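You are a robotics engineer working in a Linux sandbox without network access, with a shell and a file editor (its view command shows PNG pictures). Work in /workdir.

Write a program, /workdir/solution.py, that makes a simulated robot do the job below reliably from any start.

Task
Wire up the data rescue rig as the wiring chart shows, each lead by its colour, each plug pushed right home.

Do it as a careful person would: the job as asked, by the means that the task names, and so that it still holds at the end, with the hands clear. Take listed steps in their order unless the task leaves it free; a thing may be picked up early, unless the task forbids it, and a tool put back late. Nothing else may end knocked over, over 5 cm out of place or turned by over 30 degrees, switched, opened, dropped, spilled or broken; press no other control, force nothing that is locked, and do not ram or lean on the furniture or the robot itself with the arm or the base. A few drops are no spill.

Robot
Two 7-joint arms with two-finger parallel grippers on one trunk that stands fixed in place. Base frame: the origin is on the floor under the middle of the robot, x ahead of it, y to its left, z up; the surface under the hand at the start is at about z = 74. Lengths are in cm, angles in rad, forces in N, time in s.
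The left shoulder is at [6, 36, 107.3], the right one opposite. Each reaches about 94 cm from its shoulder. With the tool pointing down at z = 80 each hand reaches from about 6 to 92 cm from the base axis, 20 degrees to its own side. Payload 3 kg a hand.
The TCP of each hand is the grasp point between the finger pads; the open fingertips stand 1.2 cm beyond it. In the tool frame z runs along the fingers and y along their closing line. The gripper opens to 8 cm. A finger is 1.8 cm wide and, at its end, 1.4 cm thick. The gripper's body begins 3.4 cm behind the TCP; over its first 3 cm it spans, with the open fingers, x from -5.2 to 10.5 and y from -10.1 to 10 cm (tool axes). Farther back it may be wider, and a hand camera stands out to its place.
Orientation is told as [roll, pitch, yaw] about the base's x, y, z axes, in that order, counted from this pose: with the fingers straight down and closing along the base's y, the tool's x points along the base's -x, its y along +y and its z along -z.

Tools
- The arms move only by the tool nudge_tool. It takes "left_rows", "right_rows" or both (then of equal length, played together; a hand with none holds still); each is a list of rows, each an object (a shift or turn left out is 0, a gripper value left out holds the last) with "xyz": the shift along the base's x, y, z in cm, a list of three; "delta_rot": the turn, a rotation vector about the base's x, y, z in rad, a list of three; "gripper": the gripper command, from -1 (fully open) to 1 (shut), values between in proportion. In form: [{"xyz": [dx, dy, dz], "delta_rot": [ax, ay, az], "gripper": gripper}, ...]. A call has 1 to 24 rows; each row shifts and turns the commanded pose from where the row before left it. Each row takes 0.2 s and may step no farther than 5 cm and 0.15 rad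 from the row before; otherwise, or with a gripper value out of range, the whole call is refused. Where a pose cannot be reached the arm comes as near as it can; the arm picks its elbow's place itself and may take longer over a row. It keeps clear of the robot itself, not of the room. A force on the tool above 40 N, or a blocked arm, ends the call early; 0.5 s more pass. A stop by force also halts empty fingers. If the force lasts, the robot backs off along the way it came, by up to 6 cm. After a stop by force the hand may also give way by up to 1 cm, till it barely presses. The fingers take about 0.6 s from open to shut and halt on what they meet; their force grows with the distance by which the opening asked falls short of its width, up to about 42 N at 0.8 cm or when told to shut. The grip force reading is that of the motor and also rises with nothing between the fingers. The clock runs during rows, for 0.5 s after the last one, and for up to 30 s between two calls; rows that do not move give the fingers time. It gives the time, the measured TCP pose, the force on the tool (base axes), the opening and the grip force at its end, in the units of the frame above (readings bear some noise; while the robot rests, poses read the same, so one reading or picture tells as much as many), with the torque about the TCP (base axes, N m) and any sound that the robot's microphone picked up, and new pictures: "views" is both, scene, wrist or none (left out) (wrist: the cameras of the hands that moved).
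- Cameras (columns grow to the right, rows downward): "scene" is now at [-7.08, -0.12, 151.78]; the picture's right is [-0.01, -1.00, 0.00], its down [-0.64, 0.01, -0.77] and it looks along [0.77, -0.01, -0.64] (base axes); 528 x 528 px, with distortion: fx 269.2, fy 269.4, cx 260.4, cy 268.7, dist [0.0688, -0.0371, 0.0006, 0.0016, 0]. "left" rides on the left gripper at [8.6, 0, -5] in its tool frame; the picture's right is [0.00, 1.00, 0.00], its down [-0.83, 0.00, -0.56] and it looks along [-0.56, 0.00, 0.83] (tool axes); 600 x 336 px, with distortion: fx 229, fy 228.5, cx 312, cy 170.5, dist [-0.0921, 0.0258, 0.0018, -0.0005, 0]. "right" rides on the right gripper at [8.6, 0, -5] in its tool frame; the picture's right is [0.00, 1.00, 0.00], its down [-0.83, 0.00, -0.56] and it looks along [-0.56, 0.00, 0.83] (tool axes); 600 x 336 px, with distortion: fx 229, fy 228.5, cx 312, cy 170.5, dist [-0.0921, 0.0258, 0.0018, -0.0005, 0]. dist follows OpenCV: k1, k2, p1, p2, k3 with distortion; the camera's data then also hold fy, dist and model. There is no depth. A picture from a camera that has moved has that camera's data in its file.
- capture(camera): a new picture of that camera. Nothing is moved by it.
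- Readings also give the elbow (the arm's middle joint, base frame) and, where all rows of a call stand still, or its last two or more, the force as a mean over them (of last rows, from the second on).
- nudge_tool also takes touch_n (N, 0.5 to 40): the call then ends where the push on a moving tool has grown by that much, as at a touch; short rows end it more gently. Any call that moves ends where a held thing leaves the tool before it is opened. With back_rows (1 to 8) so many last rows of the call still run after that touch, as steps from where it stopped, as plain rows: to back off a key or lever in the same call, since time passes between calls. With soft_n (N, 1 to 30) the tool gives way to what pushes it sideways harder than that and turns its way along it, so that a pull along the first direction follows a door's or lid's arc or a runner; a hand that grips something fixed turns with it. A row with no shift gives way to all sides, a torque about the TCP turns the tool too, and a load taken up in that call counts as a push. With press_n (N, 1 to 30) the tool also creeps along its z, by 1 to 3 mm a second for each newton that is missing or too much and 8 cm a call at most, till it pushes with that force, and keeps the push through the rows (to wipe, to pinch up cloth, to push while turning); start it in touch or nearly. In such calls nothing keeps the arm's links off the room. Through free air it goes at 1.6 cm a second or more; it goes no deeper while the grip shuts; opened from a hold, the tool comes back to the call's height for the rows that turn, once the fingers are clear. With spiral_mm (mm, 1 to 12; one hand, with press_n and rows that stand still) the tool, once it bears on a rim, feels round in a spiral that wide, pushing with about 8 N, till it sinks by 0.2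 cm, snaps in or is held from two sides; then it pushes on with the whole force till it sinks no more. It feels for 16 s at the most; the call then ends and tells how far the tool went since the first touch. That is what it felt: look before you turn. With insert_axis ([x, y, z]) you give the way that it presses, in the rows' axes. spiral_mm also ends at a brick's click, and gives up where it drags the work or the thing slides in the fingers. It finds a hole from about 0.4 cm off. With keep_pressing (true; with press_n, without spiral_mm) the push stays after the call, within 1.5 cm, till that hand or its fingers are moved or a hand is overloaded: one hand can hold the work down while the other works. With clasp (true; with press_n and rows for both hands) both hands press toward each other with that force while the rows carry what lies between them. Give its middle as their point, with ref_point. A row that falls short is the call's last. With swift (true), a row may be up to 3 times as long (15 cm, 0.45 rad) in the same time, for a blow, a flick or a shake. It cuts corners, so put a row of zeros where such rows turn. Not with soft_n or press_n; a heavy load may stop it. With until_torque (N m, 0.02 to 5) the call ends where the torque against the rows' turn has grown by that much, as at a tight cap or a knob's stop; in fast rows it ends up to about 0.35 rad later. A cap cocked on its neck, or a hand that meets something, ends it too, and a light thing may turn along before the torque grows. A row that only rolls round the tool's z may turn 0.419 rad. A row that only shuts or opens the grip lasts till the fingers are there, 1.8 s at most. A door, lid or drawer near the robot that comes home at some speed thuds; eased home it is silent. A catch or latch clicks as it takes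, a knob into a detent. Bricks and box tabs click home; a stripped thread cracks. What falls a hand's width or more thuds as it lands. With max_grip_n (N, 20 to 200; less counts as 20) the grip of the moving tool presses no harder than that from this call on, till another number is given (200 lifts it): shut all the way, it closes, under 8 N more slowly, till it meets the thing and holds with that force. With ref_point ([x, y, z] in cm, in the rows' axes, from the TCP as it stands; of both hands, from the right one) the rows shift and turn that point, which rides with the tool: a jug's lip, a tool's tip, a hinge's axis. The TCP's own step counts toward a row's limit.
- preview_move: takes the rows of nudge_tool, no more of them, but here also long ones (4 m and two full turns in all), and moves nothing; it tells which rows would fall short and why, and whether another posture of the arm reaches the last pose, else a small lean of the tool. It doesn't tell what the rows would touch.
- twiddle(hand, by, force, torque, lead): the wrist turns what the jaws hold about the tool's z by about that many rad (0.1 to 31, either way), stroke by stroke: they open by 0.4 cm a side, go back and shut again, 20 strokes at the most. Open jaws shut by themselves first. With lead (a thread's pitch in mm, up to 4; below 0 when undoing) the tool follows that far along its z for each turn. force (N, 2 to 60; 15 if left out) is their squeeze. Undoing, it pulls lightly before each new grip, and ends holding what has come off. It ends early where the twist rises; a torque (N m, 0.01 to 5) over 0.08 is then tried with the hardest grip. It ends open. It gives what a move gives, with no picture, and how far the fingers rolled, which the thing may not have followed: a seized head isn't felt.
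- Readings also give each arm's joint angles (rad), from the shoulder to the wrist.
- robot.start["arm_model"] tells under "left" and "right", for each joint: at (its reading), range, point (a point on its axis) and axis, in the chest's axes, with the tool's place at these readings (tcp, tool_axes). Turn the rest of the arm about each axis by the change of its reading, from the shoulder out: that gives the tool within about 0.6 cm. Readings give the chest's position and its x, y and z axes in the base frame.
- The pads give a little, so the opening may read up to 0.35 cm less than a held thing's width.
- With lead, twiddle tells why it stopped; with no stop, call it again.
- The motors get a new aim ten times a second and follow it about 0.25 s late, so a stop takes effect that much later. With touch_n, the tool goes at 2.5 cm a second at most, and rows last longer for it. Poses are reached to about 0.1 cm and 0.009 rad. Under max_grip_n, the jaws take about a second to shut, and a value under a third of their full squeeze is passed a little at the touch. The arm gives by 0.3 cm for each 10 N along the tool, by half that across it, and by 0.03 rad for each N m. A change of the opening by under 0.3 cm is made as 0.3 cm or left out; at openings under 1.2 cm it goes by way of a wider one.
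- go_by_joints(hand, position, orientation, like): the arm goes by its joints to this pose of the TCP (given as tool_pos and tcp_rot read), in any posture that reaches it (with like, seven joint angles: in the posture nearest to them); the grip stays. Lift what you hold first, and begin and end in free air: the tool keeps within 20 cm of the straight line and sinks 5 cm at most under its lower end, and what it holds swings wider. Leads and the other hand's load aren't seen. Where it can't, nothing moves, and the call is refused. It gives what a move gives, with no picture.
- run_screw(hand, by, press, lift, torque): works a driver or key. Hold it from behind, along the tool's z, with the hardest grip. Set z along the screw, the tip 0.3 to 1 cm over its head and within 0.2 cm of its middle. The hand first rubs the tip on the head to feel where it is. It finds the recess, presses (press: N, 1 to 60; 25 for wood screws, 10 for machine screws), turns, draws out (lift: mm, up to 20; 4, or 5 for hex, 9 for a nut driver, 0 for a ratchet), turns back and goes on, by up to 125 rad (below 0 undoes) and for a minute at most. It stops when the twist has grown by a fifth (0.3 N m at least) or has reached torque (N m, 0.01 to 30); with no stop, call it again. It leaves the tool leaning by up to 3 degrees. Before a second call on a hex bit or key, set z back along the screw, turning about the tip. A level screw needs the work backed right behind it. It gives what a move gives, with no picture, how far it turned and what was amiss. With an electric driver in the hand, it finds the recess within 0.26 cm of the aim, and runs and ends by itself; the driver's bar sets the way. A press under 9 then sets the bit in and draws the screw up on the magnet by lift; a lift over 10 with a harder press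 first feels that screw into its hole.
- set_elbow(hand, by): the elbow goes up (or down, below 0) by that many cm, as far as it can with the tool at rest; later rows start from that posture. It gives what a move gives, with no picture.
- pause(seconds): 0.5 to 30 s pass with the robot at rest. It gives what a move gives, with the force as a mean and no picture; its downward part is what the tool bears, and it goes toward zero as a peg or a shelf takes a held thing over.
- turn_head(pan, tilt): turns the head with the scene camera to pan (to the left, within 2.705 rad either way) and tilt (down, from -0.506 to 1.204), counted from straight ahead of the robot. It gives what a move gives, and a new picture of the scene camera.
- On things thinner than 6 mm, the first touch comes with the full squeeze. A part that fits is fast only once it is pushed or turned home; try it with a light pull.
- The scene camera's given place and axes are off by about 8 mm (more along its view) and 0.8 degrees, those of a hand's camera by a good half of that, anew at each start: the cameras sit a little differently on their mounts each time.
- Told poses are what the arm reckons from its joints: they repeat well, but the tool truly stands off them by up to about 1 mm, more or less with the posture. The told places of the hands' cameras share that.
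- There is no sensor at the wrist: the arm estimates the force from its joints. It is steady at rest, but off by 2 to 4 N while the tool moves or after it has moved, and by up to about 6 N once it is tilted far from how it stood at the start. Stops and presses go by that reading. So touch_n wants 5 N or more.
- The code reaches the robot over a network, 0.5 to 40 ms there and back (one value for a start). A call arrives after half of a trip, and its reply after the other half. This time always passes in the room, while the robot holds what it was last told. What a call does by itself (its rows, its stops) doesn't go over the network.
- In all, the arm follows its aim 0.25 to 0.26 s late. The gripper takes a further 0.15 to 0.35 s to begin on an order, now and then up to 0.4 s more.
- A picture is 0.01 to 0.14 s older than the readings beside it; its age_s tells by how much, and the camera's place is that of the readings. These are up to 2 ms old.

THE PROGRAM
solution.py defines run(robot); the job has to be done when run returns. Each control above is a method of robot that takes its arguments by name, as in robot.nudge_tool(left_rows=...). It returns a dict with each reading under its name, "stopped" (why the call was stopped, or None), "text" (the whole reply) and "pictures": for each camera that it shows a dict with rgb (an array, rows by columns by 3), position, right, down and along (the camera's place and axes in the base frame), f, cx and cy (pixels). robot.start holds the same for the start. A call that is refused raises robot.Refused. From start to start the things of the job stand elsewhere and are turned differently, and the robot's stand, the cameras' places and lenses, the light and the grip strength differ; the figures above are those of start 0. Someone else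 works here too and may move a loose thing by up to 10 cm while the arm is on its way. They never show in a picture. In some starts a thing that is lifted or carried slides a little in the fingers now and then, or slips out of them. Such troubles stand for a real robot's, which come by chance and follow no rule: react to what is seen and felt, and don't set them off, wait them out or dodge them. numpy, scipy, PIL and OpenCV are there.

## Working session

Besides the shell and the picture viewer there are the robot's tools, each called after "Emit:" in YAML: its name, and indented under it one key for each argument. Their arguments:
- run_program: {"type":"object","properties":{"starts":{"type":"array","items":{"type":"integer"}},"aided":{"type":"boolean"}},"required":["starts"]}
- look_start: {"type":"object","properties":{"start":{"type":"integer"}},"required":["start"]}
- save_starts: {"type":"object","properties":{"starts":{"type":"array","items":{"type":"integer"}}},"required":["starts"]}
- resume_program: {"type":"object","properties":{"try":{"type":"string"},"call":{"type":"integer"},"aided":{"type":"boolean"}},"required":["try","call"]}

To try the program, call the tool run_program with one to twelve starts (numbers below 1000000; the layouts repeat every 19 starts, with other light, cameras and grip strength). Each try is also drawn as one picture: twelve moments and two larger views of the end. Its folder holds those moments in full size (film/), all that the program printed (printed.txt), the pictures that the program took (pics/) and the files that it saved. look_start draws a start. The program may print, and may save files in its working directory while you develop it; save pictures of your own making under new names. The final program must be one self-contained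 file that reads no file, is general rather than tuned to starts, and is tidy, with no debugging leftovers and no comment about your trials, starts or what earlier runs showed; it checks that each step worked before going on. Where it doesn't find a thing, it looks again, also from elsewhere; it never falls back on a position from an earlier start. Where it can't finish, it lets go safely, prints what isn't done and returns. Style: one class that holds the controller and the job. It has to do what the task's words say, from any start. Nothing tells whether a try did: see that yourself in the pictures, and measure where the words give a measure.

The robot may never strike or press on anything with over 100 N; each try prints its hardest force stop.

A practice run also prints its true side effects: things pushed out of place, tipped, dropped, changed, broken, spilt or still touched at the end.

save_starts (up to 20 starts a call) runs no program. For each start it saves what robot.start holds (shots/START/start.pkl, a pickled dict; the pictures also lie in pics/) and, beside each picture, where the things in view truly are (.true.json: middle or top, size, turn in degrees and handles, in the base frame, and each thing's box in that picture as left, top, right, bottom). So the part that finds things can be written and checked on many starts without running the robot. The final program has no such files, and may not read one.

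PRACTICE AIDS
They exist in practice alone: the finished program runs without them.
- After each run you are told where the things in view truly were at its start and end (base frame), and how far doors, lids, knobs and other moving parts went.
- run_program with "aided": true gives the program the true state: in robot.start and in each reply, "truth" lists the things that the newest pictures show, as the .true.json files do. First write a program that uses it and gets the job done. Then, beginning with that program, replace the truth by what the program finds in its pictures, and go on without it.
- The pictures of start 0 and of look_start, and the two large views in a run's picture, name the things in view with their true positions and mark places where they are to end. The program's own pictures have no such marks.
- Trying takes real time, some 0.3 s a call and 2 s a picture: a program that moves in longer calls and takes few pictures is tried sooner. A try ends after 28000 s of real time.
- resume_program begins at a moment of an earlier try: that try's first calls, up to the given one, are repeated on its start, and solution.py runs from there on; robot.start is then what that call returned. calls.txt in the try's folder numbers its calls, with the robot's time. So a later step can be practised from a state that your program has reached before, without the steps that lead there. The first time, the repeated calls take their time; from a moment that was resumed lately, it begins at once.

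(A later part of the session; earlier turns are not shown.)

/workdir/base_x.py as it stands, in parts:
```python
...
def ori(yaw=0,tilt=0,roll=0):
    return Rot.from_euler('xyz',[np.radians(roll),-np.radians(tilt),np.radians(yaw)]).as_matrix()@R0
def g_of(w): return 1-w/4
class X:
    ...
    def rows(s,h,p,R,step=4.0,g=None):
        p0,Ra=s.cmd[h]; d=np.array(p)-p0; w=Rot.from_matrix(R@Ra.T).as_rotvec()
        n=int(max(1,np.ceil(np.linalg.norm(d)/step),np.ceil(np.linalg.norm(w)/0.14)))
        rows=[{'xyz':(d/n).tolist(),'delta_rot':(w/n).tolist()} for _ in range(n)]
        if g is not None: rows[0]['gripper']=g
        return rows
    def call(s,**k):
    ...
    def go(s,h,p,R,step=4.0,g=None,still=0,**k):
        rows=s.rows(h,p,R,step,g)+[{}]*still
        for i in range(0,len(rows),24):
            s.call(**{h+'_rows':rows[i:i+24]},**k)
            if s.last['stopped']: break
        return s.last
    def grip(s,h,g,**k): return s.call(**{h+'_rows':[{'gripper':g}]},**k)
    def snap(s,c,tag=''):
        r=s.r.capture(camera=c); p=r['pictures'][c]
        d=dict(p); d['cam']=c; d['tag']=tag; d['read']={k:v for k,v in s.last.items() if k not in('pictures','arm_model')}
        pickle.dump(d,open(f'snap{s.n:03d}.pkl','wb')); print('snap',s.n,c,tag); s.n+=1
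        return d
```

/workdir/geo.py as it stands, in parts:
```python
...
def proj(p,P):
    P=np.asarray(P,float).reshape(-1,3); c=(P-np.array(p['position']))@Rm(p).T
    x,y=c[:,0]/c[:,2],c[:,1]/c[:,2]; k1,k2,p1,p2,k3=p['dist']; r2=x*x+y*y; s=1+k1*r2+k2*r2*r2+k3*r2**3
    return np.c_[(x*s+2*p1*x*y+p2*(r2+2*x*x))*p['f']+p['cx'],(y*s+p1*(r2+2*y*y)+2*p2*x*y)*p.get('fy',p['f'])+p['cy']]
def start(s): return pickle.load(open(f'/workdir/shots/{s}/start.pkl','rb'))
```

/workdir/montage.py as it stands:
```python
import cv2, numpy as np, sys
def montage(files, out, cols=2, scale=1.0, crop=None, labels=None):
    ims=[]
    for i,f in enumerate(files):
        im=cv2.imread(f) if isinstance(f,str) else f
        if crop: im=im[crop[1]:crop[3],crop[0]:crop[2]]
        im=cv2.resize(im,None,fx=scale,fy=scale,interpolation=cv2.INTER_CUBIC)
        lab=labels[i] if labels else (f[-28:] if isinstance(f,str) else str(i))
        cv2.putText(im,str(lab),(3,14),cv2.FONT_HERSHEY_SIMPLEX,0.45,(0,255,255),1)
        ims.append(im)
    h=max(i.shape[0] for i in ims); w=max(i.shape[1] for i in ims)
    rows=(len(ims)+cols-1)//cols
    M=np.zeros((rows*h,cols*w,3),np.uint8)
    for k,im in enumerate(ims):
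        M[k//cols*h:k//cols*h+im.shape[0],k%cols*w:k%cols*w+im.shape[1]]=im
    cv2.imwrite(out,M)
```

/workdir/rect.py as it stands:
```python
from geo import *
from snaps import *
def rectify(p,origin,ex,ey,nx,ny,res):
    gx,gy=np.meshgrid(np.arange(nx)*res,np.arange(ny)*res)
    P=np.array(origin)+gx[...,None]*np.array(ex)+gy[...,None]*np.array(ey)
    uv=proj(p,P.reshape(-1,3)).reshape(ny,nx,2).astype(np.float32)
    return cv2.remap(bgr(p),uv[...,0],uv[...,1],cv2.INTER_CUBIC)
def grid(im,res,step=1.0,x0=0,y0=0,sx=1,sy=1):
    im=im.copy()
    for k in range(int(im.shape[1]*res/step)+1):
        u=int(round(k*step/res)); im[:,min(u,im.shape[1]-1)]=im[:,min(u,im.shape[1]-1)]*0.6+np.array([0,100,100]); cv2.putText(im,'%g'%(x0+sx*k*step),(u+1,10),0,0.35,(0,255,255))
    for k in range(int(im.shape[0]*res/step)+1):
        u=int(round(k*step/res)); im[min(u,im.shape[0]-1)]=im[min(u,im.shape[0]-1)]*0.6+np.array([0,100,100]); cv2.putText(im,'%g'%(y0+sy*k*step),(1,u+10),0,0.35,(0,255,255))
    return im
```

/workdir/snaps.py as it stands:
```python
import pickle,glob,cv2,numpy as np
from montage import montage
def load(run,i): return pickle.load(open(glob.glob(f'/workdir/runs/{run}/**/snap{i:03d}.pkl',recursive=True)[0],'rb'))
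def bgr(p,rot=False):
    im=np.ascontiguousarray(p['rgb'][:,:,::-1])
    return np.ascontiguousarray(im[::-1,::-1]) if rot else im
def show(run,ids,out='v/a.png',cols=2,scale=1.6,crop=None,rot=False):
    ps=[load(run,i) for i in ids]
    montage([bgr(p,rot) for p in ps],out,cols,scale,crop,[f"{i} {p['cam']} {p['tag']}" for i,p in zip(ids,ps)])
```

View /workdir/v/a.png

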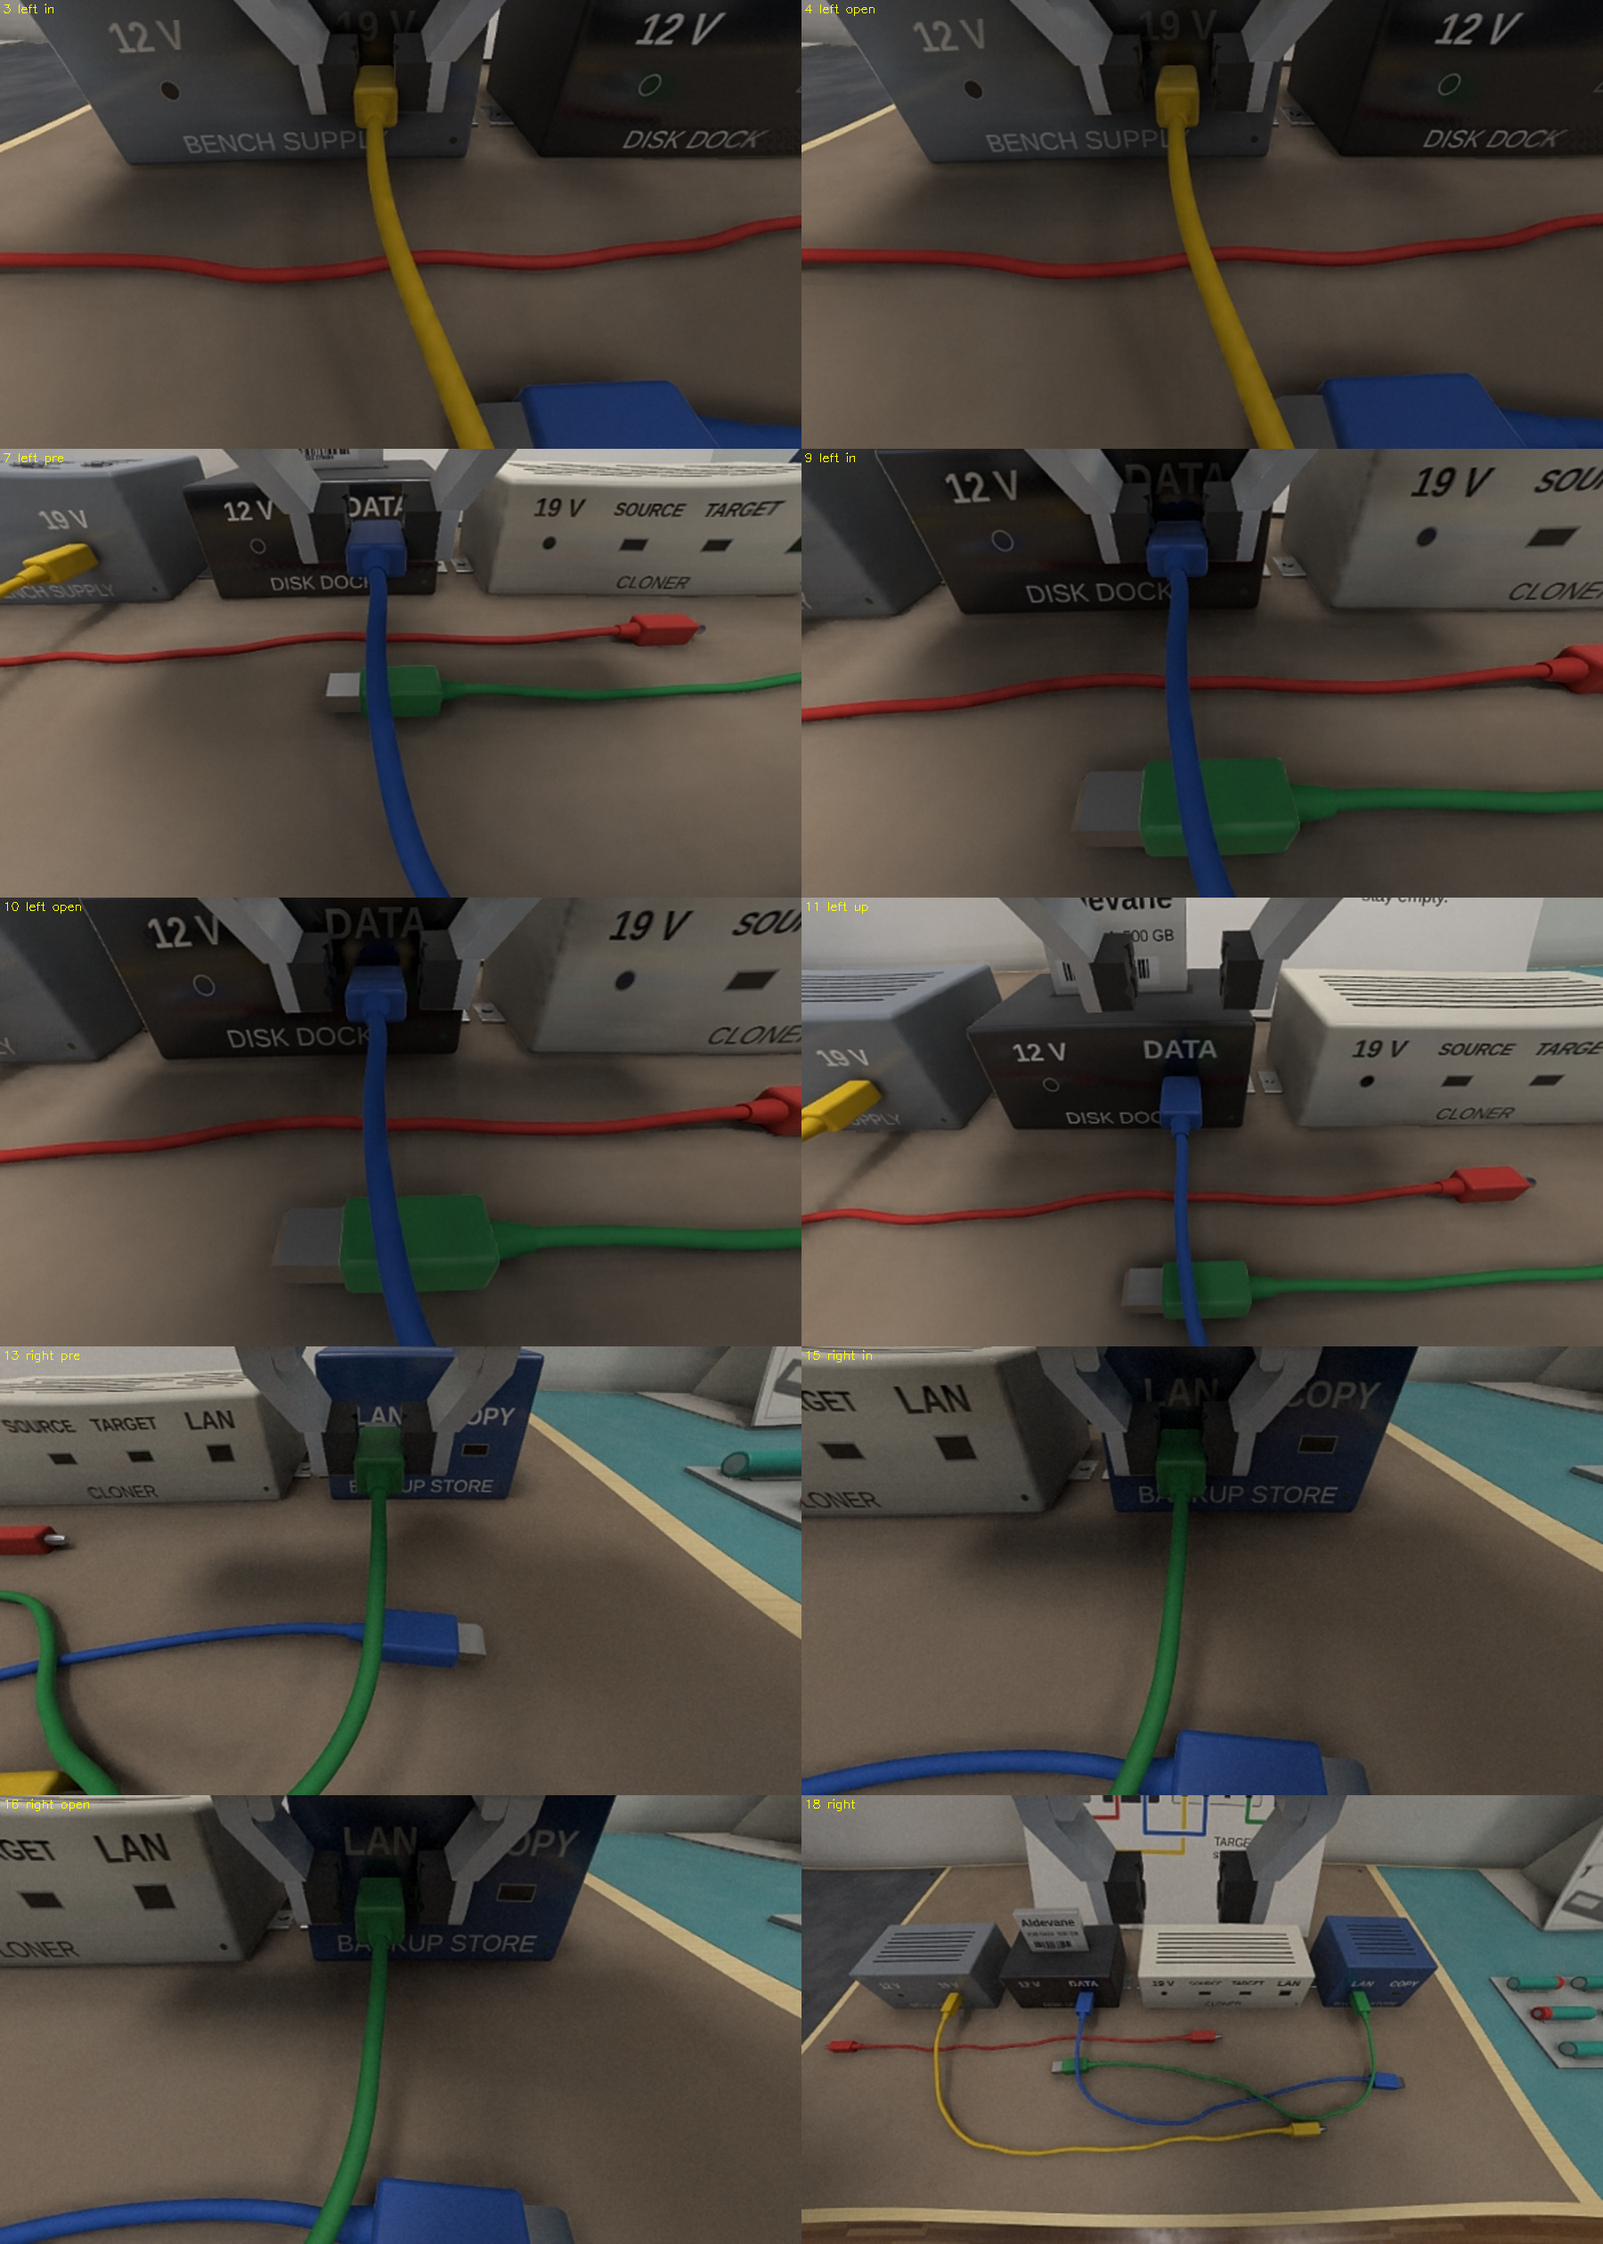

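```bash
cd /workdir; cat > t2.py <<'EOF'
from ba0 import *
import time
BOX=[(19.0,33.8,7.0,(95,102,115)),(3.0,15.8,6.2,(38,36,36)),(-19.8,-0.2,6.2,(185,180,165)),(-33.8,-23.0,7.8,(30,55,115))]
def model():
    P=[];C=[]
    for y0,y1,h,c in BOX:
        for y in np.arange(y0+0.6,y1,1.5):
            for z in (0.7,h/2,h-0.7): P.append((0,y,z));C.append(np.array(c)*0.8)
            for x in (0.8,7.5): P.append((x,y,h));C.append(np.array(c)*1.1)
            for x in (-0.8,-2): P.append((x,y,0));C.append((120,100,85))
    return np.array(P,float),np.array(C,float)
P,C=model()
def score(pics,poses):
    tot=np.zeros(len(poses))
    c,s=np.cos(poses[:,2:3]),np.sin(poses[:,2:3])
    W=np.stack([poses[:,:1]+c*P[:,0]-s*P[:,1],poses[:,1:2]+s*P[:,0]+c*P[:,1],74+P[:,2]+0*c],-1)
    for p in pics:
        uv=proj(p,W.reshape(-1,3)).reshape(len(poses),-1,2); im=p['lg']
        ok=(uv[...,0]>0)&(uv[...,0]<im.shape[1]-1)&(uv[...,1]>0)&(uv[...,1]<im.shape[0]-1)
        v=im[np.clip(uv[...,1]+.5,0,im.shape[0]-1).astype(int),np.clip(uv[...,0]+.5,0,im.shape[1]-1).astype(int)]
        e=v-np.log(C+10); w=ok[...,None]
        e=e-(e*w).sum(1,keepdims=True)/(w.sum(1,keepdims=True)+1e-9)
        lum=e.mean(2); ch=e-lum[...,None]
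        tot+=(ok*(np.exp(-lum**2/0.12-(ch**2).sum(2)/0.03)-0.2)).sum(1)
    return tot
for s in range(19):
    t=time.time()
    d=start(s); pics=[d['pictures'][c] for c in('left','right')]
    for p in pics: p['lg']=np.log(cv2.GaussianBlur(p['rgb'],(0,0),1.5).astype(np.float32)+10)
    G=np.stack(np.meshgrid(np.arange(54,78,1.5),np.arange(-24,24,2),np.radians(np.arange(-12,13,3))),-1).reshape(-1,3)
    sc=score(pics,G); b=G[sc.argmax()]
    for k in (0.5,0.2):
        G=b+np.stack(np.meshgrid(*[np.arange(-4,5)*k*q for q in (1,1,0.02)]),-1).reshape(-1,3); sc=score(pics,G); b=G[sc.argmax()]
    things={}
    for c in ('scene','left','right'):
        for th in json.load(open(f'shots/{s}/pics/000_{c}.true.json'))['things']: things[(th['name'],round(th['centre'][1]))]=th
    R=np.array([[np.cos(b[2]),np.sin(b[2])],[-np.sin(b[2]),np.cos(b[2])]])
    print(s,b[:2].round(1),np.degrees(b[2]).round(1),round(sc.max()),'|',' '.join('%s(%.0f,%.0f,%d)'%(n[0],*(R@(np.array(th['centre'][:2])-b[:2]))*[-1,1],(th['yaw']+270)%360-180) for (n,_),th in things.items() if 'plug' in n), [ (R@(np.array(th['centre'][:2])-b[:2])).round(1).tolist() for (n,_),th in things.items() if 'pen' in n])
EOF
time python3 t2.py
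```

```text
0 [63.8  0.2] -0.2 188 | r(6,36,92) r(5,-8,-88) y(17,33,92) y(15,-18,-88) b(10,19,89) b(11,-25,-91) g(9,5,91) g(8,-39,-89) [[-4.1, 49.5]]
1 [69.   0.2] -0.2 163 | r(10,26,79) r(9,-17,-99) y(13,35,83) y(18,-16,-97) b(4,27,90) b(4,-17,-90) g(8,13,52) g(14,-29,-98) [[-4.3, 49.5]]
2 [63.7 10. ] 0.7 122 | r(11,37,81) r(18,-6,-99) y(11,23,86) y(15,-28,-94) b(6,20,91) b(6,-24,-89) g(7,7,87) g(10,-37,-93) []
3 [63.7 -0.8] -0.9 127 | r(7,36,83) r(12,-5,-130) y(17,20,88) y(17,-31,-92) b(12,26,63) b(11,-17,-93) g(6,19,90) g(5,-25,-90) [[-4.6, 50.4]]
4 [64.  5.] 0.8 143 | r(8,20,75) r(21,-22,-107) y(14,28,92) y(13,-23,-88) b(3,7,91) b(3,-37,-89) g(9,10,87) g(11,-34,-93) [[-3.4, 49.8]]
5 [63.5 -5.2] 0.6 160 | r(16,38,85) r(20,-6,-95) y(5,39,92) y(4,-12,-88) b(10,20,99) b(3,-23,-81) g(6,9,81) g(13,-34,-98) [[-3.1, 49.9]]
6 [64.   0.3] -0.8 187 | r(21,26,94) r(18,-18,-86) y(7,38,92) y(3,-13,-83) b(2,21,76) b(10,-22,-97) g(4,9,86) g(6,-35,-94) [[-4.8, 49.3]]
7 [64.3 -5.4] -0.2 132 | r(18,29,89) r(19,-15,-91) y(10,37,97) y(4,-14,-83) b(12,11,79) b(20,-33,-101) g(10,13,98) g(9,-31,-93) [[-4.6, 50.1]]
8 [63.5 -0.2] -0.2 131 | r(20,39,92) r(18,-5,-88) y(14,34,90) y(14,-18,-90) b(9,18,97) b(1,-25,-84) g(4,7,102) g(3,-35,-63) [[-3.8, 49.9]]
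9 [63.7 -9.4] -0.2 125 | r(6,36,75) r(17,-6,-90) y(17,33,87) y(20,-18,-93) b(26,12,156) b(17,-26,-103) g(3,15,85) g(7,-29,-95) [[-4.0, 49.1]]
10 [64.  0.] 0.3 138 | r(12,39,80) r(20,-4,-100) y(13,21,95) y(9,-30,-87) b(8,20,90) b(12,-23,-98) g(6,9,107) g(17,-32,-107) [[-3.8, 49.7]]
11 [68.3 -0.3] 0.2 181 | r(20,21,92) r(20,-23,-89) y(16,34,90) y(16,-17,-90) b(5,19,84) b(10,-25,-96) g(5,7,92) g(3,-37,-88) [[-3.2, 50.0]]
12 [64.9  9.8] 0.2 138 | r(9,39,88) r(18,-3,-114) y(16,35,103) y(5,-15,-86) b(8,22,102) b(11,-21,-94) g(5,16,87) g(15,-26,-87) []
13 [ 68.8 -10. ] -0.2 175 | r(8,30,78) r(17,-13,-102) y(3,38,88) y(4,-13,-92) b(11,8,84) b(14,-36,-93) g(8,19,92) g(6,-26,-88) [[-4.1, 49.7]]
14 [64.2  0.2] 0.6 137 | r(18,37,96) r(14,-7,-81) y(13,21,90) y(13,-30,-89) b(7,20,87) b(10,-24,-93) g(6,8,93) g(4,-36,-87) [[-3.8, 49.5]]
15 [63.2 -0.4] 0.6 130 | r(18,35,91) r(18,-9,-89) y(14,17,87) y(5,-31,-102) b(6,23,87) b(9,-21,-89) g(6,1,96) g(-2,-43,-77) [[-2.8, 50.1]]
16 [63.8 10. ] 0.5 147 | r(18,38,97) r(13,-6,-82) y(7,32,80) y(16,-18,-100) b(4,22,90) b(4,-22,-90) g(1,12,75) g(11,-31,-100) []
17 [64.2  0. ] 0.6 128 | r(17,35,89) r(19,-9,-91) y(3,40,78) y(14,-10,-102) b(10,20,79) b(19,-23,-101) g(3,17,89) g(4,-28,-91) [[-3.8, 49.7]]
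18 [64.  5.] -0.9 121 | r(9,33,98) r(21,-4,-152) y(3,29,91) y(2,-22,-82) b(9,20,75) b(20,-22,-105) g(10,11,101) g(2,-33,-89) [[-4.9, 49.6]]
real	0m8.080s
user	0m13.601s
sys	0m0.865s
```

```bash
cd /workdir; cat >> base_x.py <<'EOF'
    def truth(s,name=None):
        r=s.r.capture(camera='scene'); out=[]
        for t in r.get('truth',[]):
            if 'plug' in t['name'] and (name is None or name in t['name']):
                print('   TRUE',t['name'],t['centre'],(t['yaw']+270)%360-180,t['tilt'],t['foot_top_z']); out.append(t)
        return out
EOF
cat > body.py <<'EOF'
def run(robot):
    x=X(robot)
    x.call(left_rows=x.rows('left',[40,45,100],ori()),right_rows=None) if 0 else x.go('left',[40,45,100],ori())
    # A: press and slide, red right plug
    h='right'; O=ori(0,20)
    x.go(h,[59.1+0.44,-7.3,80],O,g=1); x.snap(h,'A above')
    x.go(h,[59.54,-7.3,77.0],O,step=1.5,still=1)
    for z in (76.7,76.6,76.5,76.4): x.go(h,[59.54,-7.3,z],O,still=2)
    x.snap(h,'A press')
    x.go(h,[57.5,-7.3,76.4],O,step=1); x.snap(h,'A 2')
    x.go(h,[51,-7.3,76.4],O,step=1); x.snap(h,'A 8')
    x.go(h,[51,-7.3,82],O,step=2); x.snap(h,'A up')
    x.go(h,[40,-45,100],ori()); x.truth()
    # B: end to end pinch on blue left plug, then green right plug, red left
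    for h,c,hz,L in (('left',(57.6,36.7),0.6,4.6),('left',(53.5,18.8),0.5,4.6),('right',(55.8,-38.7),0.65,5.0)):
        x.go(h,[c[0]+0.2,c[1],82],O,g=g_of(L+0.8)); 
        x.go(h,[c[0]+0.2,c[1],75.9],O,step=1.5,still=2); x.snap(h,'B down')
        x.grip(h,1,max_grip_n=20); x.snap(h,'B shut')
        x.go(h,[c[0]+0.2,c[1],79],O,step=1.5); x.snap(h,'B lift')
        s=1 if h=='left' else -1
        x.go(h,[c[0]-5,c[1],79],ori(-40*s,20),step=1.5); 
        x.go(h,[c[0]-5,c[1],76],ori(-40*s,20),step=1.5); x.snap(h,'B put')
        x.grip(h,g_of(6)); x.go(h,[c[0]-5,c[1],83],ori(-40*s,20)); x.snap(h,'B up')
        x.go(h,[40,45*s,100],ori()); x.truth()
EOF
cat base_x.py body.py > solution.py
```

```text
(no output)
```

Emit:
run_program:
  starts: [0]
  aided: true

```text
start 0: the program ran to its end; ended at 56 s after 62 calls; force stops 0; side effects: none; picture: runs/006_start0/film.png
truly, at the start (base frame, cm): red lead middle [58.3, 14.7, 74.3]; red plug middle [57.6, 36.7, 74.6], turned 2.0 degrees; red plug middle [59.1, -7.3, 74.6], turned -178.0 degrees; yellow lead middle [47.4, 7.7, 74.3]; yellow plug middle [46.6, 33.2, 74.6], turned 2.0 degrees; yellow plug middle [48.3, -17.8, 74.6], turned -178.0 degrees; blue lead middle [53.2, -3.2, 74.2]; blue plug middle [53.5, 18.8, 74.5], turned -1.0 degrees; blue plug middle [53.0, -25.2, 74.5], turned 179.0 degrees; green lead middle [55.4, -16.5, 74.3]; green plug middle [55.1, 5.7, 74.6], turned 1.0 degrees; green plug middle [55.8, -38.7, 74.6], turned -179.0 degrees; cleaning pen middle [59.9, 49.7, 80.3], turned -90.0 degrees; screen cleaner middle [53.3, 49.7, 79.6], turned -90.0 degrees; swab tube middle [56.6, 56.3, 79.7], turned -90.0 degrees; soft brush middle [50.0, 56.3, 79.9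], turned -90.0 degrees
truly, at the end (base frame, cm): red lead middle [55.2, 16.7, 74.3]; red plug middle [51.2, 37.9, 74.6], turned -4.0 degrees; red plug middle [58.8, -4.8, 74.6], turned -173.0 degrees; yellow lead middle [47.4, 7.7, 74.3]; yellow plug middle [46.6, 33.2, 74.6], turned 1.0 degrees; yellow plug middle [48.3, -17.8, 74.6], turned -178.0 degrees; blue lead middle [48.2, -1.5, 74.4]; blue plug middle [47.9, 19.0, 74.5], turned -29.0 degrees; blue plug middle [53.1, -22.8, 74.5], turned -173.0 degrees; green lead middle [54.6, -18.9, 74.3]; green plug middle [55.2, 3.1, 74.6], turned 2.0 degrees; green plug middle [49.7, -40.3, 74.6], turned 160.0 degrees; screen cleaner middle [53.3, 49.7, 79.6], turned -90.0 degrees; cleaning pen middle [59.9, 49.7, 80.3], turned -90.0 degrees; soft brush middle [50.0, 56.3, 79.9], turned -90.0 degrees; swab tube middle [56.6, 56.3, 79.7], turned -90.0 degrees
by 0.8 cm and 0.017 rad)'] {}
   TRUE red plug [51.2, 37.9, 74.6] 86.0 90 [74.0, 75.2]
   TRUE red plug [58.8, -4.8, 74.6] -83.0 90 [74.0, 75.2]
   TRUE yellow plug [46.6, 33.2, 74.6] 91.0 90 [74.0, 75.2]
   TRUE yellow plug [48.3, -17.8, 74.6] -88.0 90 [74.0, 75.2]
   TRUE blue plug [47.9, 19.0, 74.5] 61.0 88 [74.0, 75.1]
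   TRUE blue plug [53.1, -22.8, 74.5] -84.0 90 [74.0, 75.0]
   TRUE green plug [55.1, 5.7, 74.6] 91.0 90 [74.0, 75.3]
   TRUE green plug [55.8, -38.7, 74.6] -89.0 90 [74.0, 75.3]
45.1 right [56.0, -38.7, 82.08] lag [ 0.   -0.   -0.08] [0.0, -0.347, -0.003] F [1.7, 0.0, -0.5] T [-0.11, 0.06, -0.08] 5.8 0.0 None
47.0 right [56.03, -38.74, 75.94] lag [-0.03  0.04 -0.04] [0.002, -0.346, -0.003] F [1.9, 0.2, 0.3] T [-0.04, 0.14, -0.09] 5.8 0.5 None
snap 15 right B down
48.5 right [56.02, -38.75, 75.99] lag [-0.02  0.05 -0.09] [0.005, -0.348, -0.004] F [2.1, 0.5, 2.2] T [-0.03, 0.18, -0.09] 4.9 20.1 None
snap 16 right B shut
49.7 right [56.01, -38.69, 78.96] lag [-0.01 -0.01  0.04] [-0.002, -0.347, 0.0] F [0.9, -0.9, -2.2] T [0.06, -0.03, -0.05] 4.9 19.8 None
snap 17 right B lift
51.3 right [50.79, -38.75, 78.99] lag [0.01 0.05 0.01] [0.002, -0.353, 0.701] F [1.4, -1.1, 0.8] T [0.07, 0.33, -0.05] 4.42 0.0 stopped in row 5 (right hand): the held thing left the tool; the commanded pose is now the measured one
   >> ['stopped in row 5 (right hand): the held thing left the tool; the commanded pose is now the measured one'] {}
52.3 right [50.82, -38.63, 75.99] lag [-0.02 -0.07  0.01] [0.002, -0.349, 0.697] F [1.3, 0.8, -0.9] T [0.06, 0.28, 0.07] 2.0 0.0 None
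snap 18 right B put
53.5 right [50.8, -38.64, 76.01] lag [ 0.   -0.06 -0.01] [0.0, -0.349, 0.698] F [1.4, 0.4, -1.0] T [0.1, 0.3, 0.09] 6.0 0.1 None
54.4 right [50.81, -38.67, 83.0] lag [-0.01 -0.03  0.  ] [0.0, -0.347, 0.696] F [1.5, 0.1, -0.5] T [0.02, 0.38, -0.09] 6.0 0.0 None
snap 19 right B up
56.1 right [39.95, -45.0, 99.99] lag [0.05 0.   0.01] [-0.001, -0.003, 0.0] F [-0.6, -1.5, -1.1] T [0.25, 0.07, -0.17] 6.0 0.0 None
   TRUE red plug [51.2, 37.9, 74.6] 86.0 90 [74.0, 75.2]
   TRUE red plug [58.8, -4.8, 74.6] -83.0 90 [74.0, 75.2]
   TRUE yellow plug [46.6, 33.2, 74.6] 91.0 90 [74.0, 75.2]
   TRUE yellow plug [48.3, -17.8, 74.6] -88.0 90 [74.0, 75.2]
   TRUE blue plug [47.9, 19.0, 74.5] 61.0 88 [74.0, 75.1]
   TRUE blue plug [53.1, -22.8, 74.5] -83.0 90 [74.0, 75.0]
   TRUE green plug [55.2, 3.1, 74.6] 92.0 90 [74.0, 75.3]
   TRUE green plug [49.7, -40.3, 74.6] -110.0 90 [74.0, 75.3]
```

```bash
cd /workdir; cat > pr.sh <<'EOF'
sed -e 's/ T \[[^]]*\]//' -e 's/None$//' -e 's/lag \[[^]]*\] //' runs/$1/printed.txt | grep -v '^snap' | cut -c1-${2:-170}
EOF
bash pr.sh 006_start0 | head -52 | grep -v "TRUE [yg]"; python3 -c "
from snaps import *
show('006_start0',[1,2,3,4,5,6,7,8,11,12,16,17],rot=True,scale=1.0,cols=3)
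"
```

```text
1.9 left [39.97, 45.04, 99.94] [-0.003, 0.0, 0.0] F [-1.3, -1.2, -1.5] 8.0 0.0 
4.1 right [59.54, -7.28, 80.0] [-0.004, -0.347, 0.0] F [-1.0, -0.5, 0.8] 0.0 32.3 
5.2 right [59.57, -7.28, 76.98] [-0.004, -0.349, 0.0] F [2.6, -1.2, -0.8] 0.0 32.6 
6.3 right [59.59, -7.29, 76.69] [-0.004, -0.349, 0.002] F [1.6, -0.6, -0.1] 0.0 32.0 
7.4 right [59.58, -7.29, 76.59] [-0.004, -0.349, 0.0] F [2.1, -0.6, 1.2] 0.0 32.5 
8.5 right [59.58, -7.29, 76.59] [-0.004, -0.349, 0.0] F [1.9, -1.0, 2.6] 0.0 31.9 
9.7 right [59.58, -7.3, 76.59] [-0.004, -0.349, 0.0] F [1.3, -1.5, 4.7] 0.0 32.6 
10.8 right [57.45, -7.26, 76.38] [-0.004, -0.349, 0.0] F [0.8, -1.8, 0.4] 0.0 32.1 
12.7 right [51.01, -7.29, 76.4] [-0.002, -0.349, 0.0] F [-0.2, -0.3, 0.1] 0.0 32.4 
13.8 right [51.05, -7.29, 82.05] [-0.002, -0.349, 0.0] F [-1.2, -1.1, -0.3] 0.0 32.6 
16.6 right [39.99, -44.94, 100.0] [0.0, 0.0, 0.0] F [1.4, -1.1, 1.8] 0.0 32.0 
   TRUE red plug [57.6, 36.7, 74.6] 92.0 90 [74.0, 75.2]
   TRUE red plug [58.8, -7.4, 74.6] -88.0 90 [74.0, 75.2]
   TRUE blue plug [53.5, 18.8, 74.5] 89.0 90 [74.0, 75.0]
   TRUE blue plug [53.0, -25.2, 74.5] -91.0 90 [74.0, 75.0]
18.5 left [57.78, 36.7, 82.04] [-0.002, -0.346, 0.0] F [-3.5, 0.3, -2.2] 5.4 0.1 
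20.4 left [57.76, 36.68, 75.94] [-0.003, -0.347, 0.0] F [-2.8, 0.3, 0.0] 5.4 0.0 
22.0 left [57.75, 36.67, 75.95] [-0.005, -0.349, 0.0] F [-3.0, 0.5, -0.3] 4.52 20.1 
23.1 left [57.74, 36.68, 78.95] [-0.004, -0.347, 0.0] F [-1.4, 1.3, -2.2] 4.52 19.7 
24.6 left [52.57, 36.64, 79.04] [0.0, -0.346, -0.696] F [-1.3, 0.2, -1.0] 4.52 20.2 
25.7 left [52.55, 36.66, 75.99] [0.0, -0.348, -0.696] F [-2.3, 0.2, -0.6] 4.52 19.9 
26.7 left [52.56, 36.66, 75.99] [0.0, -0.346, -0.696] F [-2.4, 0.1, -0.1] 6.0 0.0 
27.6 left [52.56, 36.69, 83.02] [0.002, -0.344, -0.696] F [-1.8, -0.1, -1.8] 6.0 0.0 
29.7 left [39.93, 44.97, 100.04] [0.0, -0.009, 0.004] F [-1.7, -0.7, -1.3] 6.0 0.1 
   TRUE red plug [51.2, 37.9, 74.6] 86.0 90 [74.0, 75.2]
   TRUE red plug [58.8, -4.8, 74.6] -83.0 90 [74.0, 75.2]
   TRUE blue plug [53.5, 18.8, 74.5] 90.0 90 [74.0, 75.0]
   TRUE blue plug [53.0, -25.2, 74.5] -91.0 90 [74.0, 75.0]
32.4 left [53.68, 18.75, 81.96] [0.004, -0.349, -0.002] F [-2.3, -0.8, -0.5] 5.32 0.1 
34.3 left [53.7, 18.74, 75.89] [0.002, -0.351, -0.001] F [-0.7, 0.1, -0.9] 5.32 0.1 
35.8 left [53.7, 18.73, 75.93] [0.0, -0.351, -0.001] F [-0.8, -0.1, -1.5] 4.52 20.1 
36.9 left [53.65, 18.78, 78.98] [0.0, -0.351, -0.001] F [-1.2, -0.6, -3.0] 4.52 19.8 
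38.5 left [48.39, 18.8, 79.01] [-0.002, -0.347, -0.697] F [-1.6, -0.5, -1.6] 4.52 20.0 
39.6 left [48.45, 18.74, 76.05] [-0.005, -0.35, -0.696] F [-4.0, 0.1, 1.8] 4.52 20.0 
40.7 left [48.5, 18.78, 76.05] [-0.007, -0.349, -0.695] F [-1.6, 0.1, 3.0] 6.0 0.2 
41.8 left [48.49, 18.77, 82.98] [-0.003, -0.351, -0.696] F [-2.3, 1.7, -1.9] 6.02 0.0 
43.1 left [44.85, 29.76, 89.99] [-0.03, -0.211, -0.403] F [-3.8, -0.4, -1.3] 6.02 0.1 
   >> ['left hand out of reach, approached as far as the arm can: row 4 (row 4: joint 6, 7 at its end (1 is at the shoulder); short by 0.8 cm and 0.017 rad)'] {}
   TRUE red plug [51.2, 37.9, 74.6] 86.0 90 [74.0, 75.2]
   TRUE red plug [58.8, -4.8, 74.6] -83.0 90 [74.0, 75.2]
   TRUE blue plug [47.9, 19.0, 74.5] 61.0 88 [74.0, 75.1]
   TRUE blue plug [53.1, -22.8, 74.5] -84.0 90 [74.0, 75.0]
```

View /workdir/v/a.png

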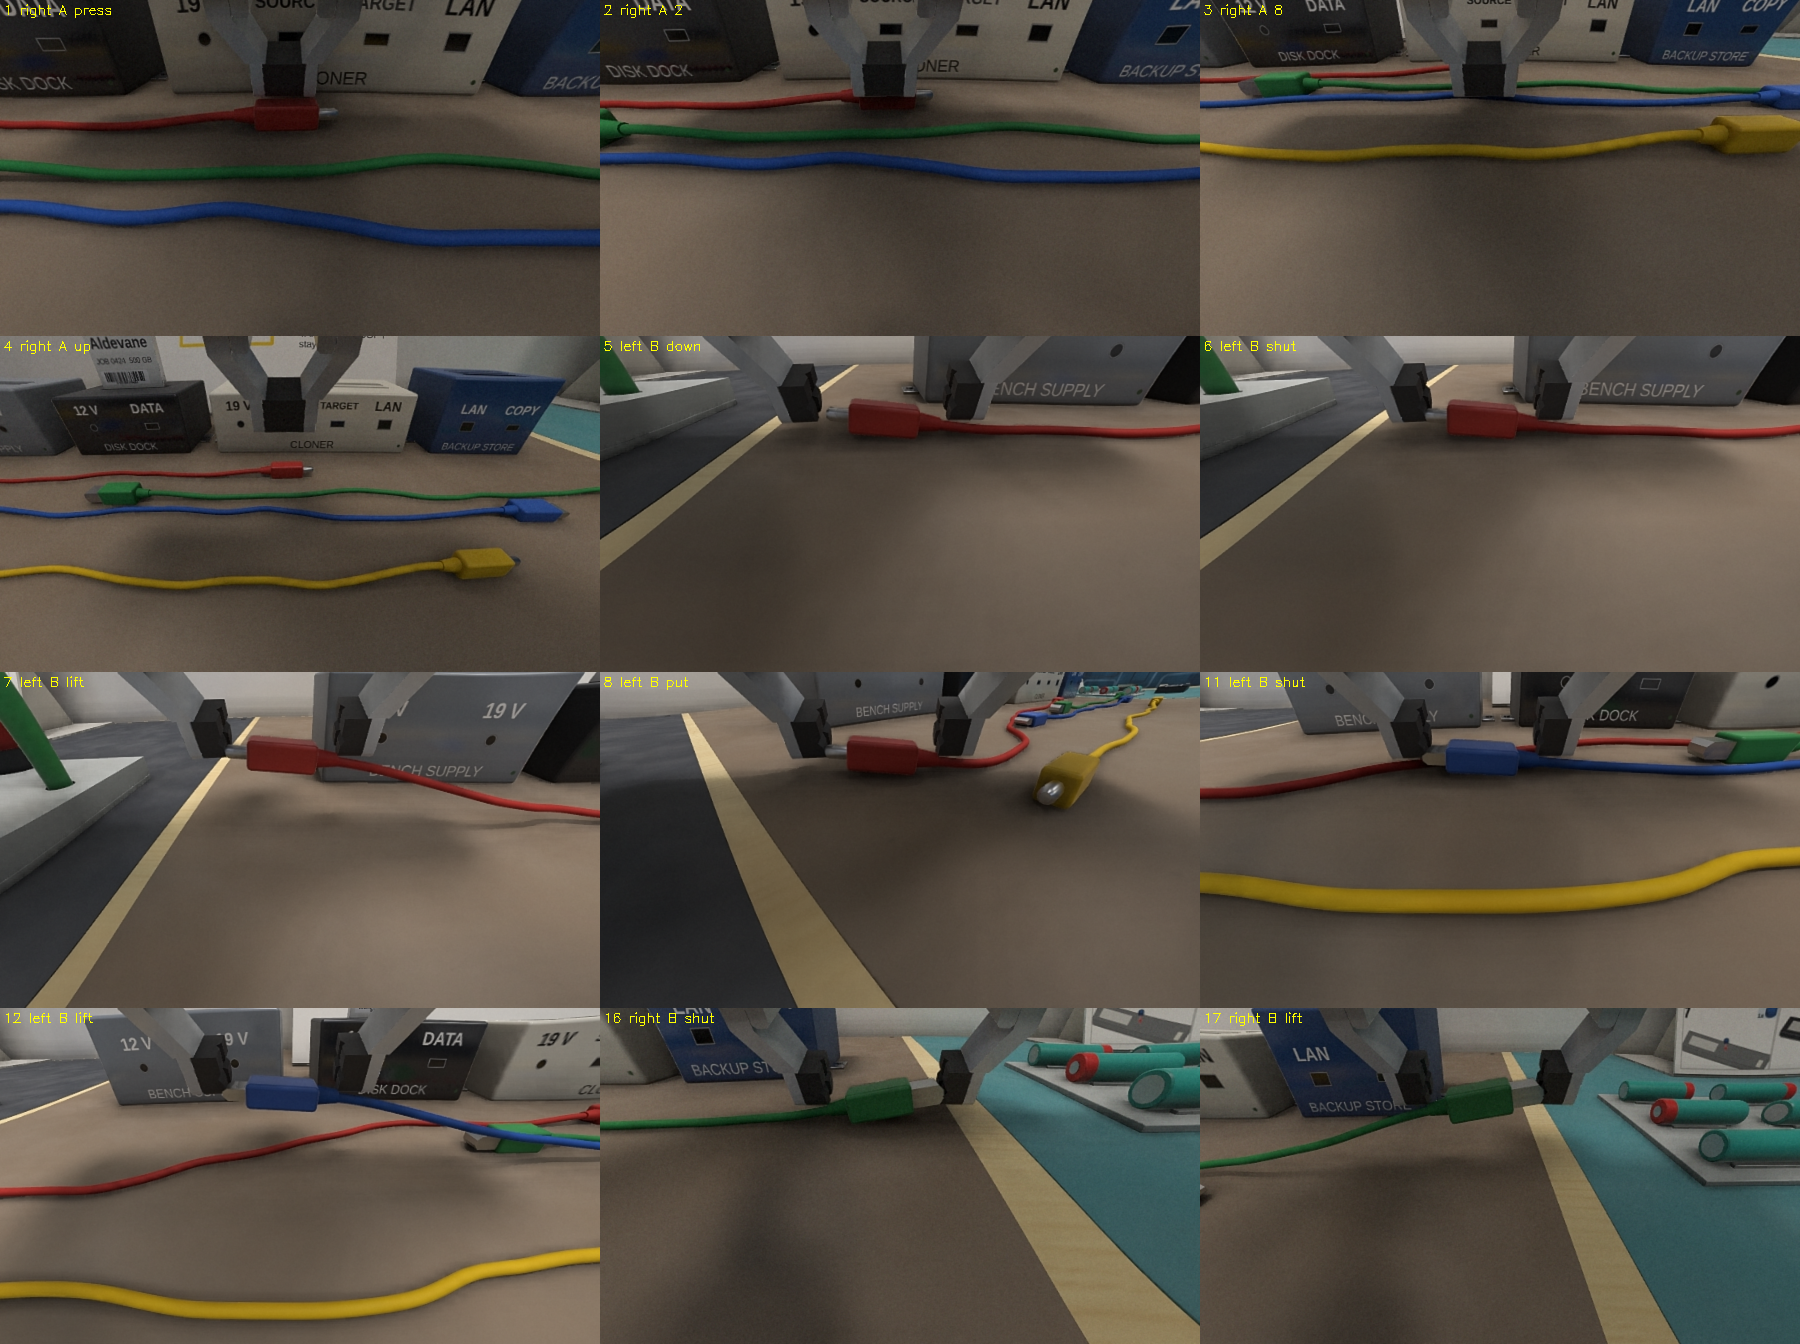

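```bash
cd /workdir; python3 -c "
from snaps import *
for run,n in (('005_start0',19),('006_start0',20)):
  for i in range(n):
    p=load(run,i); h=p['cam']; r=p['read']
    print(run[:3],i,h,p['tag'],r[h+'_tool_pos'],np.degrees(r[h+'_tcp_rot']).round(),r[h+'_joint angles'],r[h+'_elbow'])
"
```

```text
005 0 left down [46.6, 32.91, 75.52] [ -0. -15.  92.] [-1.958, -0.661, 2.349, 2.56, 0.813, 0.311, 1.285] [20.5, 16.0, 128.7]
005 1 left pre [56.9, 22.78, 80.15] [ -0. -15.  -0.] [-2.494, -0.457, 2.861, 2.416, 0.524, 0.044, -0.113] [24.2, 25.1, 132.1]
005 2 left after [60.51, 23.37, 78.12] [ -0. -15.   0.] [-2.161, -0.693, 2.534, 2.199, 1.173, 0.262, -0.599] [24.09, 17.49, 127.32]
005 3 left in [61.95, 22.71, 78.16] [ -0. -15.   0.] [-2.147, -0.733, 2.503, 2.147, 1.133, 0.312, -0.543] [24.31, 16.79, 126.4]
005 4 left open [61.82, 22.7, 78.15] [ -0. -15.   0.] [-2.147, -0.728, 2.51, 2.154, 1.154, 0.295, -0.562] [24.21, 16.91, 126.51]
005 5 left up [60.86, 22.73, 83.1] [ -0. -15.   0.] [-2.028, -0.604, 2.379, 2.246, 1.007, 0.333, -0.452] [21.21, 17.99, 129.88]
005 6 left down [53.49, 18.49, 75.51] [  0. -15.  89.] [-1.597, -1.072, 2.114, 2.176, 1.047, 0.784, 1.361] [13.77, 6.4, 118.7]
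005 7 left pre [56.85, 6.23, 80.18] [ -0. -15.   0.] [-1.752, -0.759, 2.389, 2.129, 0.972, 0.361, -0.073] [16.22, 11.3, 126.11]
005 8 left after [60.42, 6.87, 78.19] [ -0. -15.   0.] [-1.861, -0.848, 2.431, 2.011, 0.997, 0.386, -0.11] [19.1, 10.8, 123.48]
005 9 left in [61.97, 6.3, 78.26] [ -0. -15.   0.] [-1.888, -0.876, 2.429, 1.948, 0.958, 0.428, -0.079] [19.89, 10.8, 122.71]
005 10 left open [61.75, 6.32, 78.16] [  0. -15.   0.] [-1.878, -0.876, 2.428, 1.958, 0.965, 0.414, -0.079] [19.69, 10.7, 122.7]
005 11 left up [60.85, 6.27, 83.16] [  0. -15.   0.] [-1.773, -0.78, 2.313, 2.032, 0.895, 0.471, -0.031] [17.22, 11.61, 125.92]
005 12 right down [55.79, -38.23, 75.54] [  0. -15. -89.] [0.218, 0.525, -0.234, 2.334, -0.469, 0.326, 2.018] [28.7, -32.99, 130.61]
005 13 right pre [56.81, -26.14, 80.13] [  0. -15.  -0.] [0.082, 0.419, 0.014, 2.428, -0.658, 0.044, 0.752] [26.31, -34.2, 132.78]
005 14 right after [60.1, -25.5, 78.11] [  0. -15.   0.] [0.087, 0.529, 0.019, 2.302, -0.644, 0.058, 0.742] [29.02, -33.79, 130.4]
005 15 right in [61.75, -26.11, 78.14] [  0. -14.   0.] [0.021, 0.553, 0.079, 2.248, -0.607, 0.11, 0.681] [29.59, -34.79, 129.81]
005 16 right open [61.74, -26.1, 78.12] [  0. -15.  -0.] [0.037, 0.553, 0.063, 2.253, -0.614, 0.094, 0.691] [29.58, -34.61, 129.9]
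005 17 right up [60.87, -26.14, 83.04] [  0. -15.  -0.] [-0.051, 0.408, 0.166, 2.328, -0.545, 0.175, 0.621] [26.09, -35.59, 133.11]
005 18 right  [49.94, -5.03, 100.05] [-0. -0. -0.] [0.073, 0.061, 0.546, 2.197, -0.045, 0.892, 0.649] [14.59, -31.11, 138.41]
006 0 right A above [59.54, -7.28, 80.0] [ -0. -20.   0.] [0.578, 0.572, -0.127, 2.14, -0.634, 0.157, 1.096] [26.7, -23.8, 129.4]
006 1 right A press [59.58, -7.3, 76.59] [ -0. -20.   0.] [0.618, 0.663, -0.176, 2.105, -0.653, 0.093, 1.136] [27.89, -22.2, 127.21]
006 2 right A 2 [57.45, -7.26, 76.38] [ -0. -20.   0.] [0.689, 0.644, -0.234, 2.162, -0.672, 0.056, 1.189] [26.8, -21.3, 127.72]
006 3 right A 8 [51.01, -7.29, 76.4] [ -0. -20.   0.] [0.939, 0.592, -0.424, 2.339, -0.714, -0.049, 1.333] [22.78, -18.69, 129.3]
006 4 right A up [51.05, -7.29, 82.05] [ -0. -20.   0.] [0.864, 0.407, -0.342, 2.396, -0.688, 0.084, 1.244] [20.88, -22.9, 133.31]
006 5 left B down [57.76, 36.68, 75.94] [ -0. -20.   0.] [-0.068, 0.565, 0.091, 2.459, 0.195, -0.234, -0.201] [29.91, 36.91, 129.6]
006 6 left B shut [57.75, 36.67, 75.95] [ -0. -20.   0.] [-0.072, 0.565, 0.094, 2.459, 0.194, -0.234, -0.199] [29.92, 37.0, 129.59]
006 7 left B lift [57.74, 36.68, 78.95] [ -0. -20.   0.] [-0.056, 0.468, 0.079, 2.496, 0.202, -0.173, -0.197] [27.6, 36.5, 131.8]
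006 8 left B put [52.55, 36.66, 75.99] [  0. -20. -40.] [-0.653, 0.567, 0.449, 2.573, -0.349, -0.155, -0.639] [26.62, 47.3, 130.0]
006 9 left B up [52.56, 36.69, 83.02] [  0. -20. -40.] [-1.009, 0.396, 0.817, 2.641, -0.353, 0.017, -0.607] [20.39, 47.48, 134.31]
006 10 left B down [53.7, 18.74, 75.89] [  0. -20.  -0.] [-2.459, -0.571, 2.876, 2.487, 0.086, -0.213, 0.393] [25.8, 22.69, 129.6]
006 11 left B shut [53.7, 18.73, 75.93] [  0. -20.  -0.] [-2.461, -0.571, 2.876, 2.487, 0.08, -0.213, 0.396] [25.8, 22.69, 129.6]
006 12 left B lift [53.65, 18.78, 78.98] [  0. -20.  -0.] [-2.41, -0.475, 2.826, 2.524, 0.082, -0.152, 0.384] [23.69, 23.6, 131.8]
006 13 left B put [48.45, 18.74, 76.05] [ -0. -20. -40.] [-2.58, -0.581, 2.735, 2.503, -1.038, -0.436, 0.607] [27.82, 26.2, 129.61]
006 14 left B up [48.49, 18.77, 82.98] [ -0. -20. -40.] [-2.517, -0.412, 2.621, 2.393, -1.742, -0.382, 1.292] [24.02, 28.1, 133.39]
006 15 right B down [56.03, -38.74, 75.94] [  0. -20.  -0.] [-0.316, 0.592, 0.4, 2.435, 0.819, -0.291, -0.85] [29.71, -40.39, 129.29]
006 16 right B shut [56.02, -38.75, 75.99] [  0. -20.  -0.] [-0.325, 0.59, 0.405, 2.436, 0.813, -0.291, -0.848] [29.69, -40.5, 129.29]
006 17 right B lift [56.01, -38.69, 78.96] [ -0. -20.   0.] [-0.209, 0.475, 0.307, 2.468, 0.871, -0.204, -0.846] [27.5, -38.0, 131.81]
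006 18 right B put [50.82, -38.63, 75.99] [  0. -20.  40.] [-0.785, 0.571, 0.658, 2.618, 0.337, -0.169, -1.279] [25.51, -48.42, 130.4]
006 19 right B up [50.81, -38.67, 83.0] [  0. -20.  40.] [-1.004, 0.328, 0.901, 2.688, 0.361, 0.014, -1.218] [19.5, -45.21, 135.62]
```

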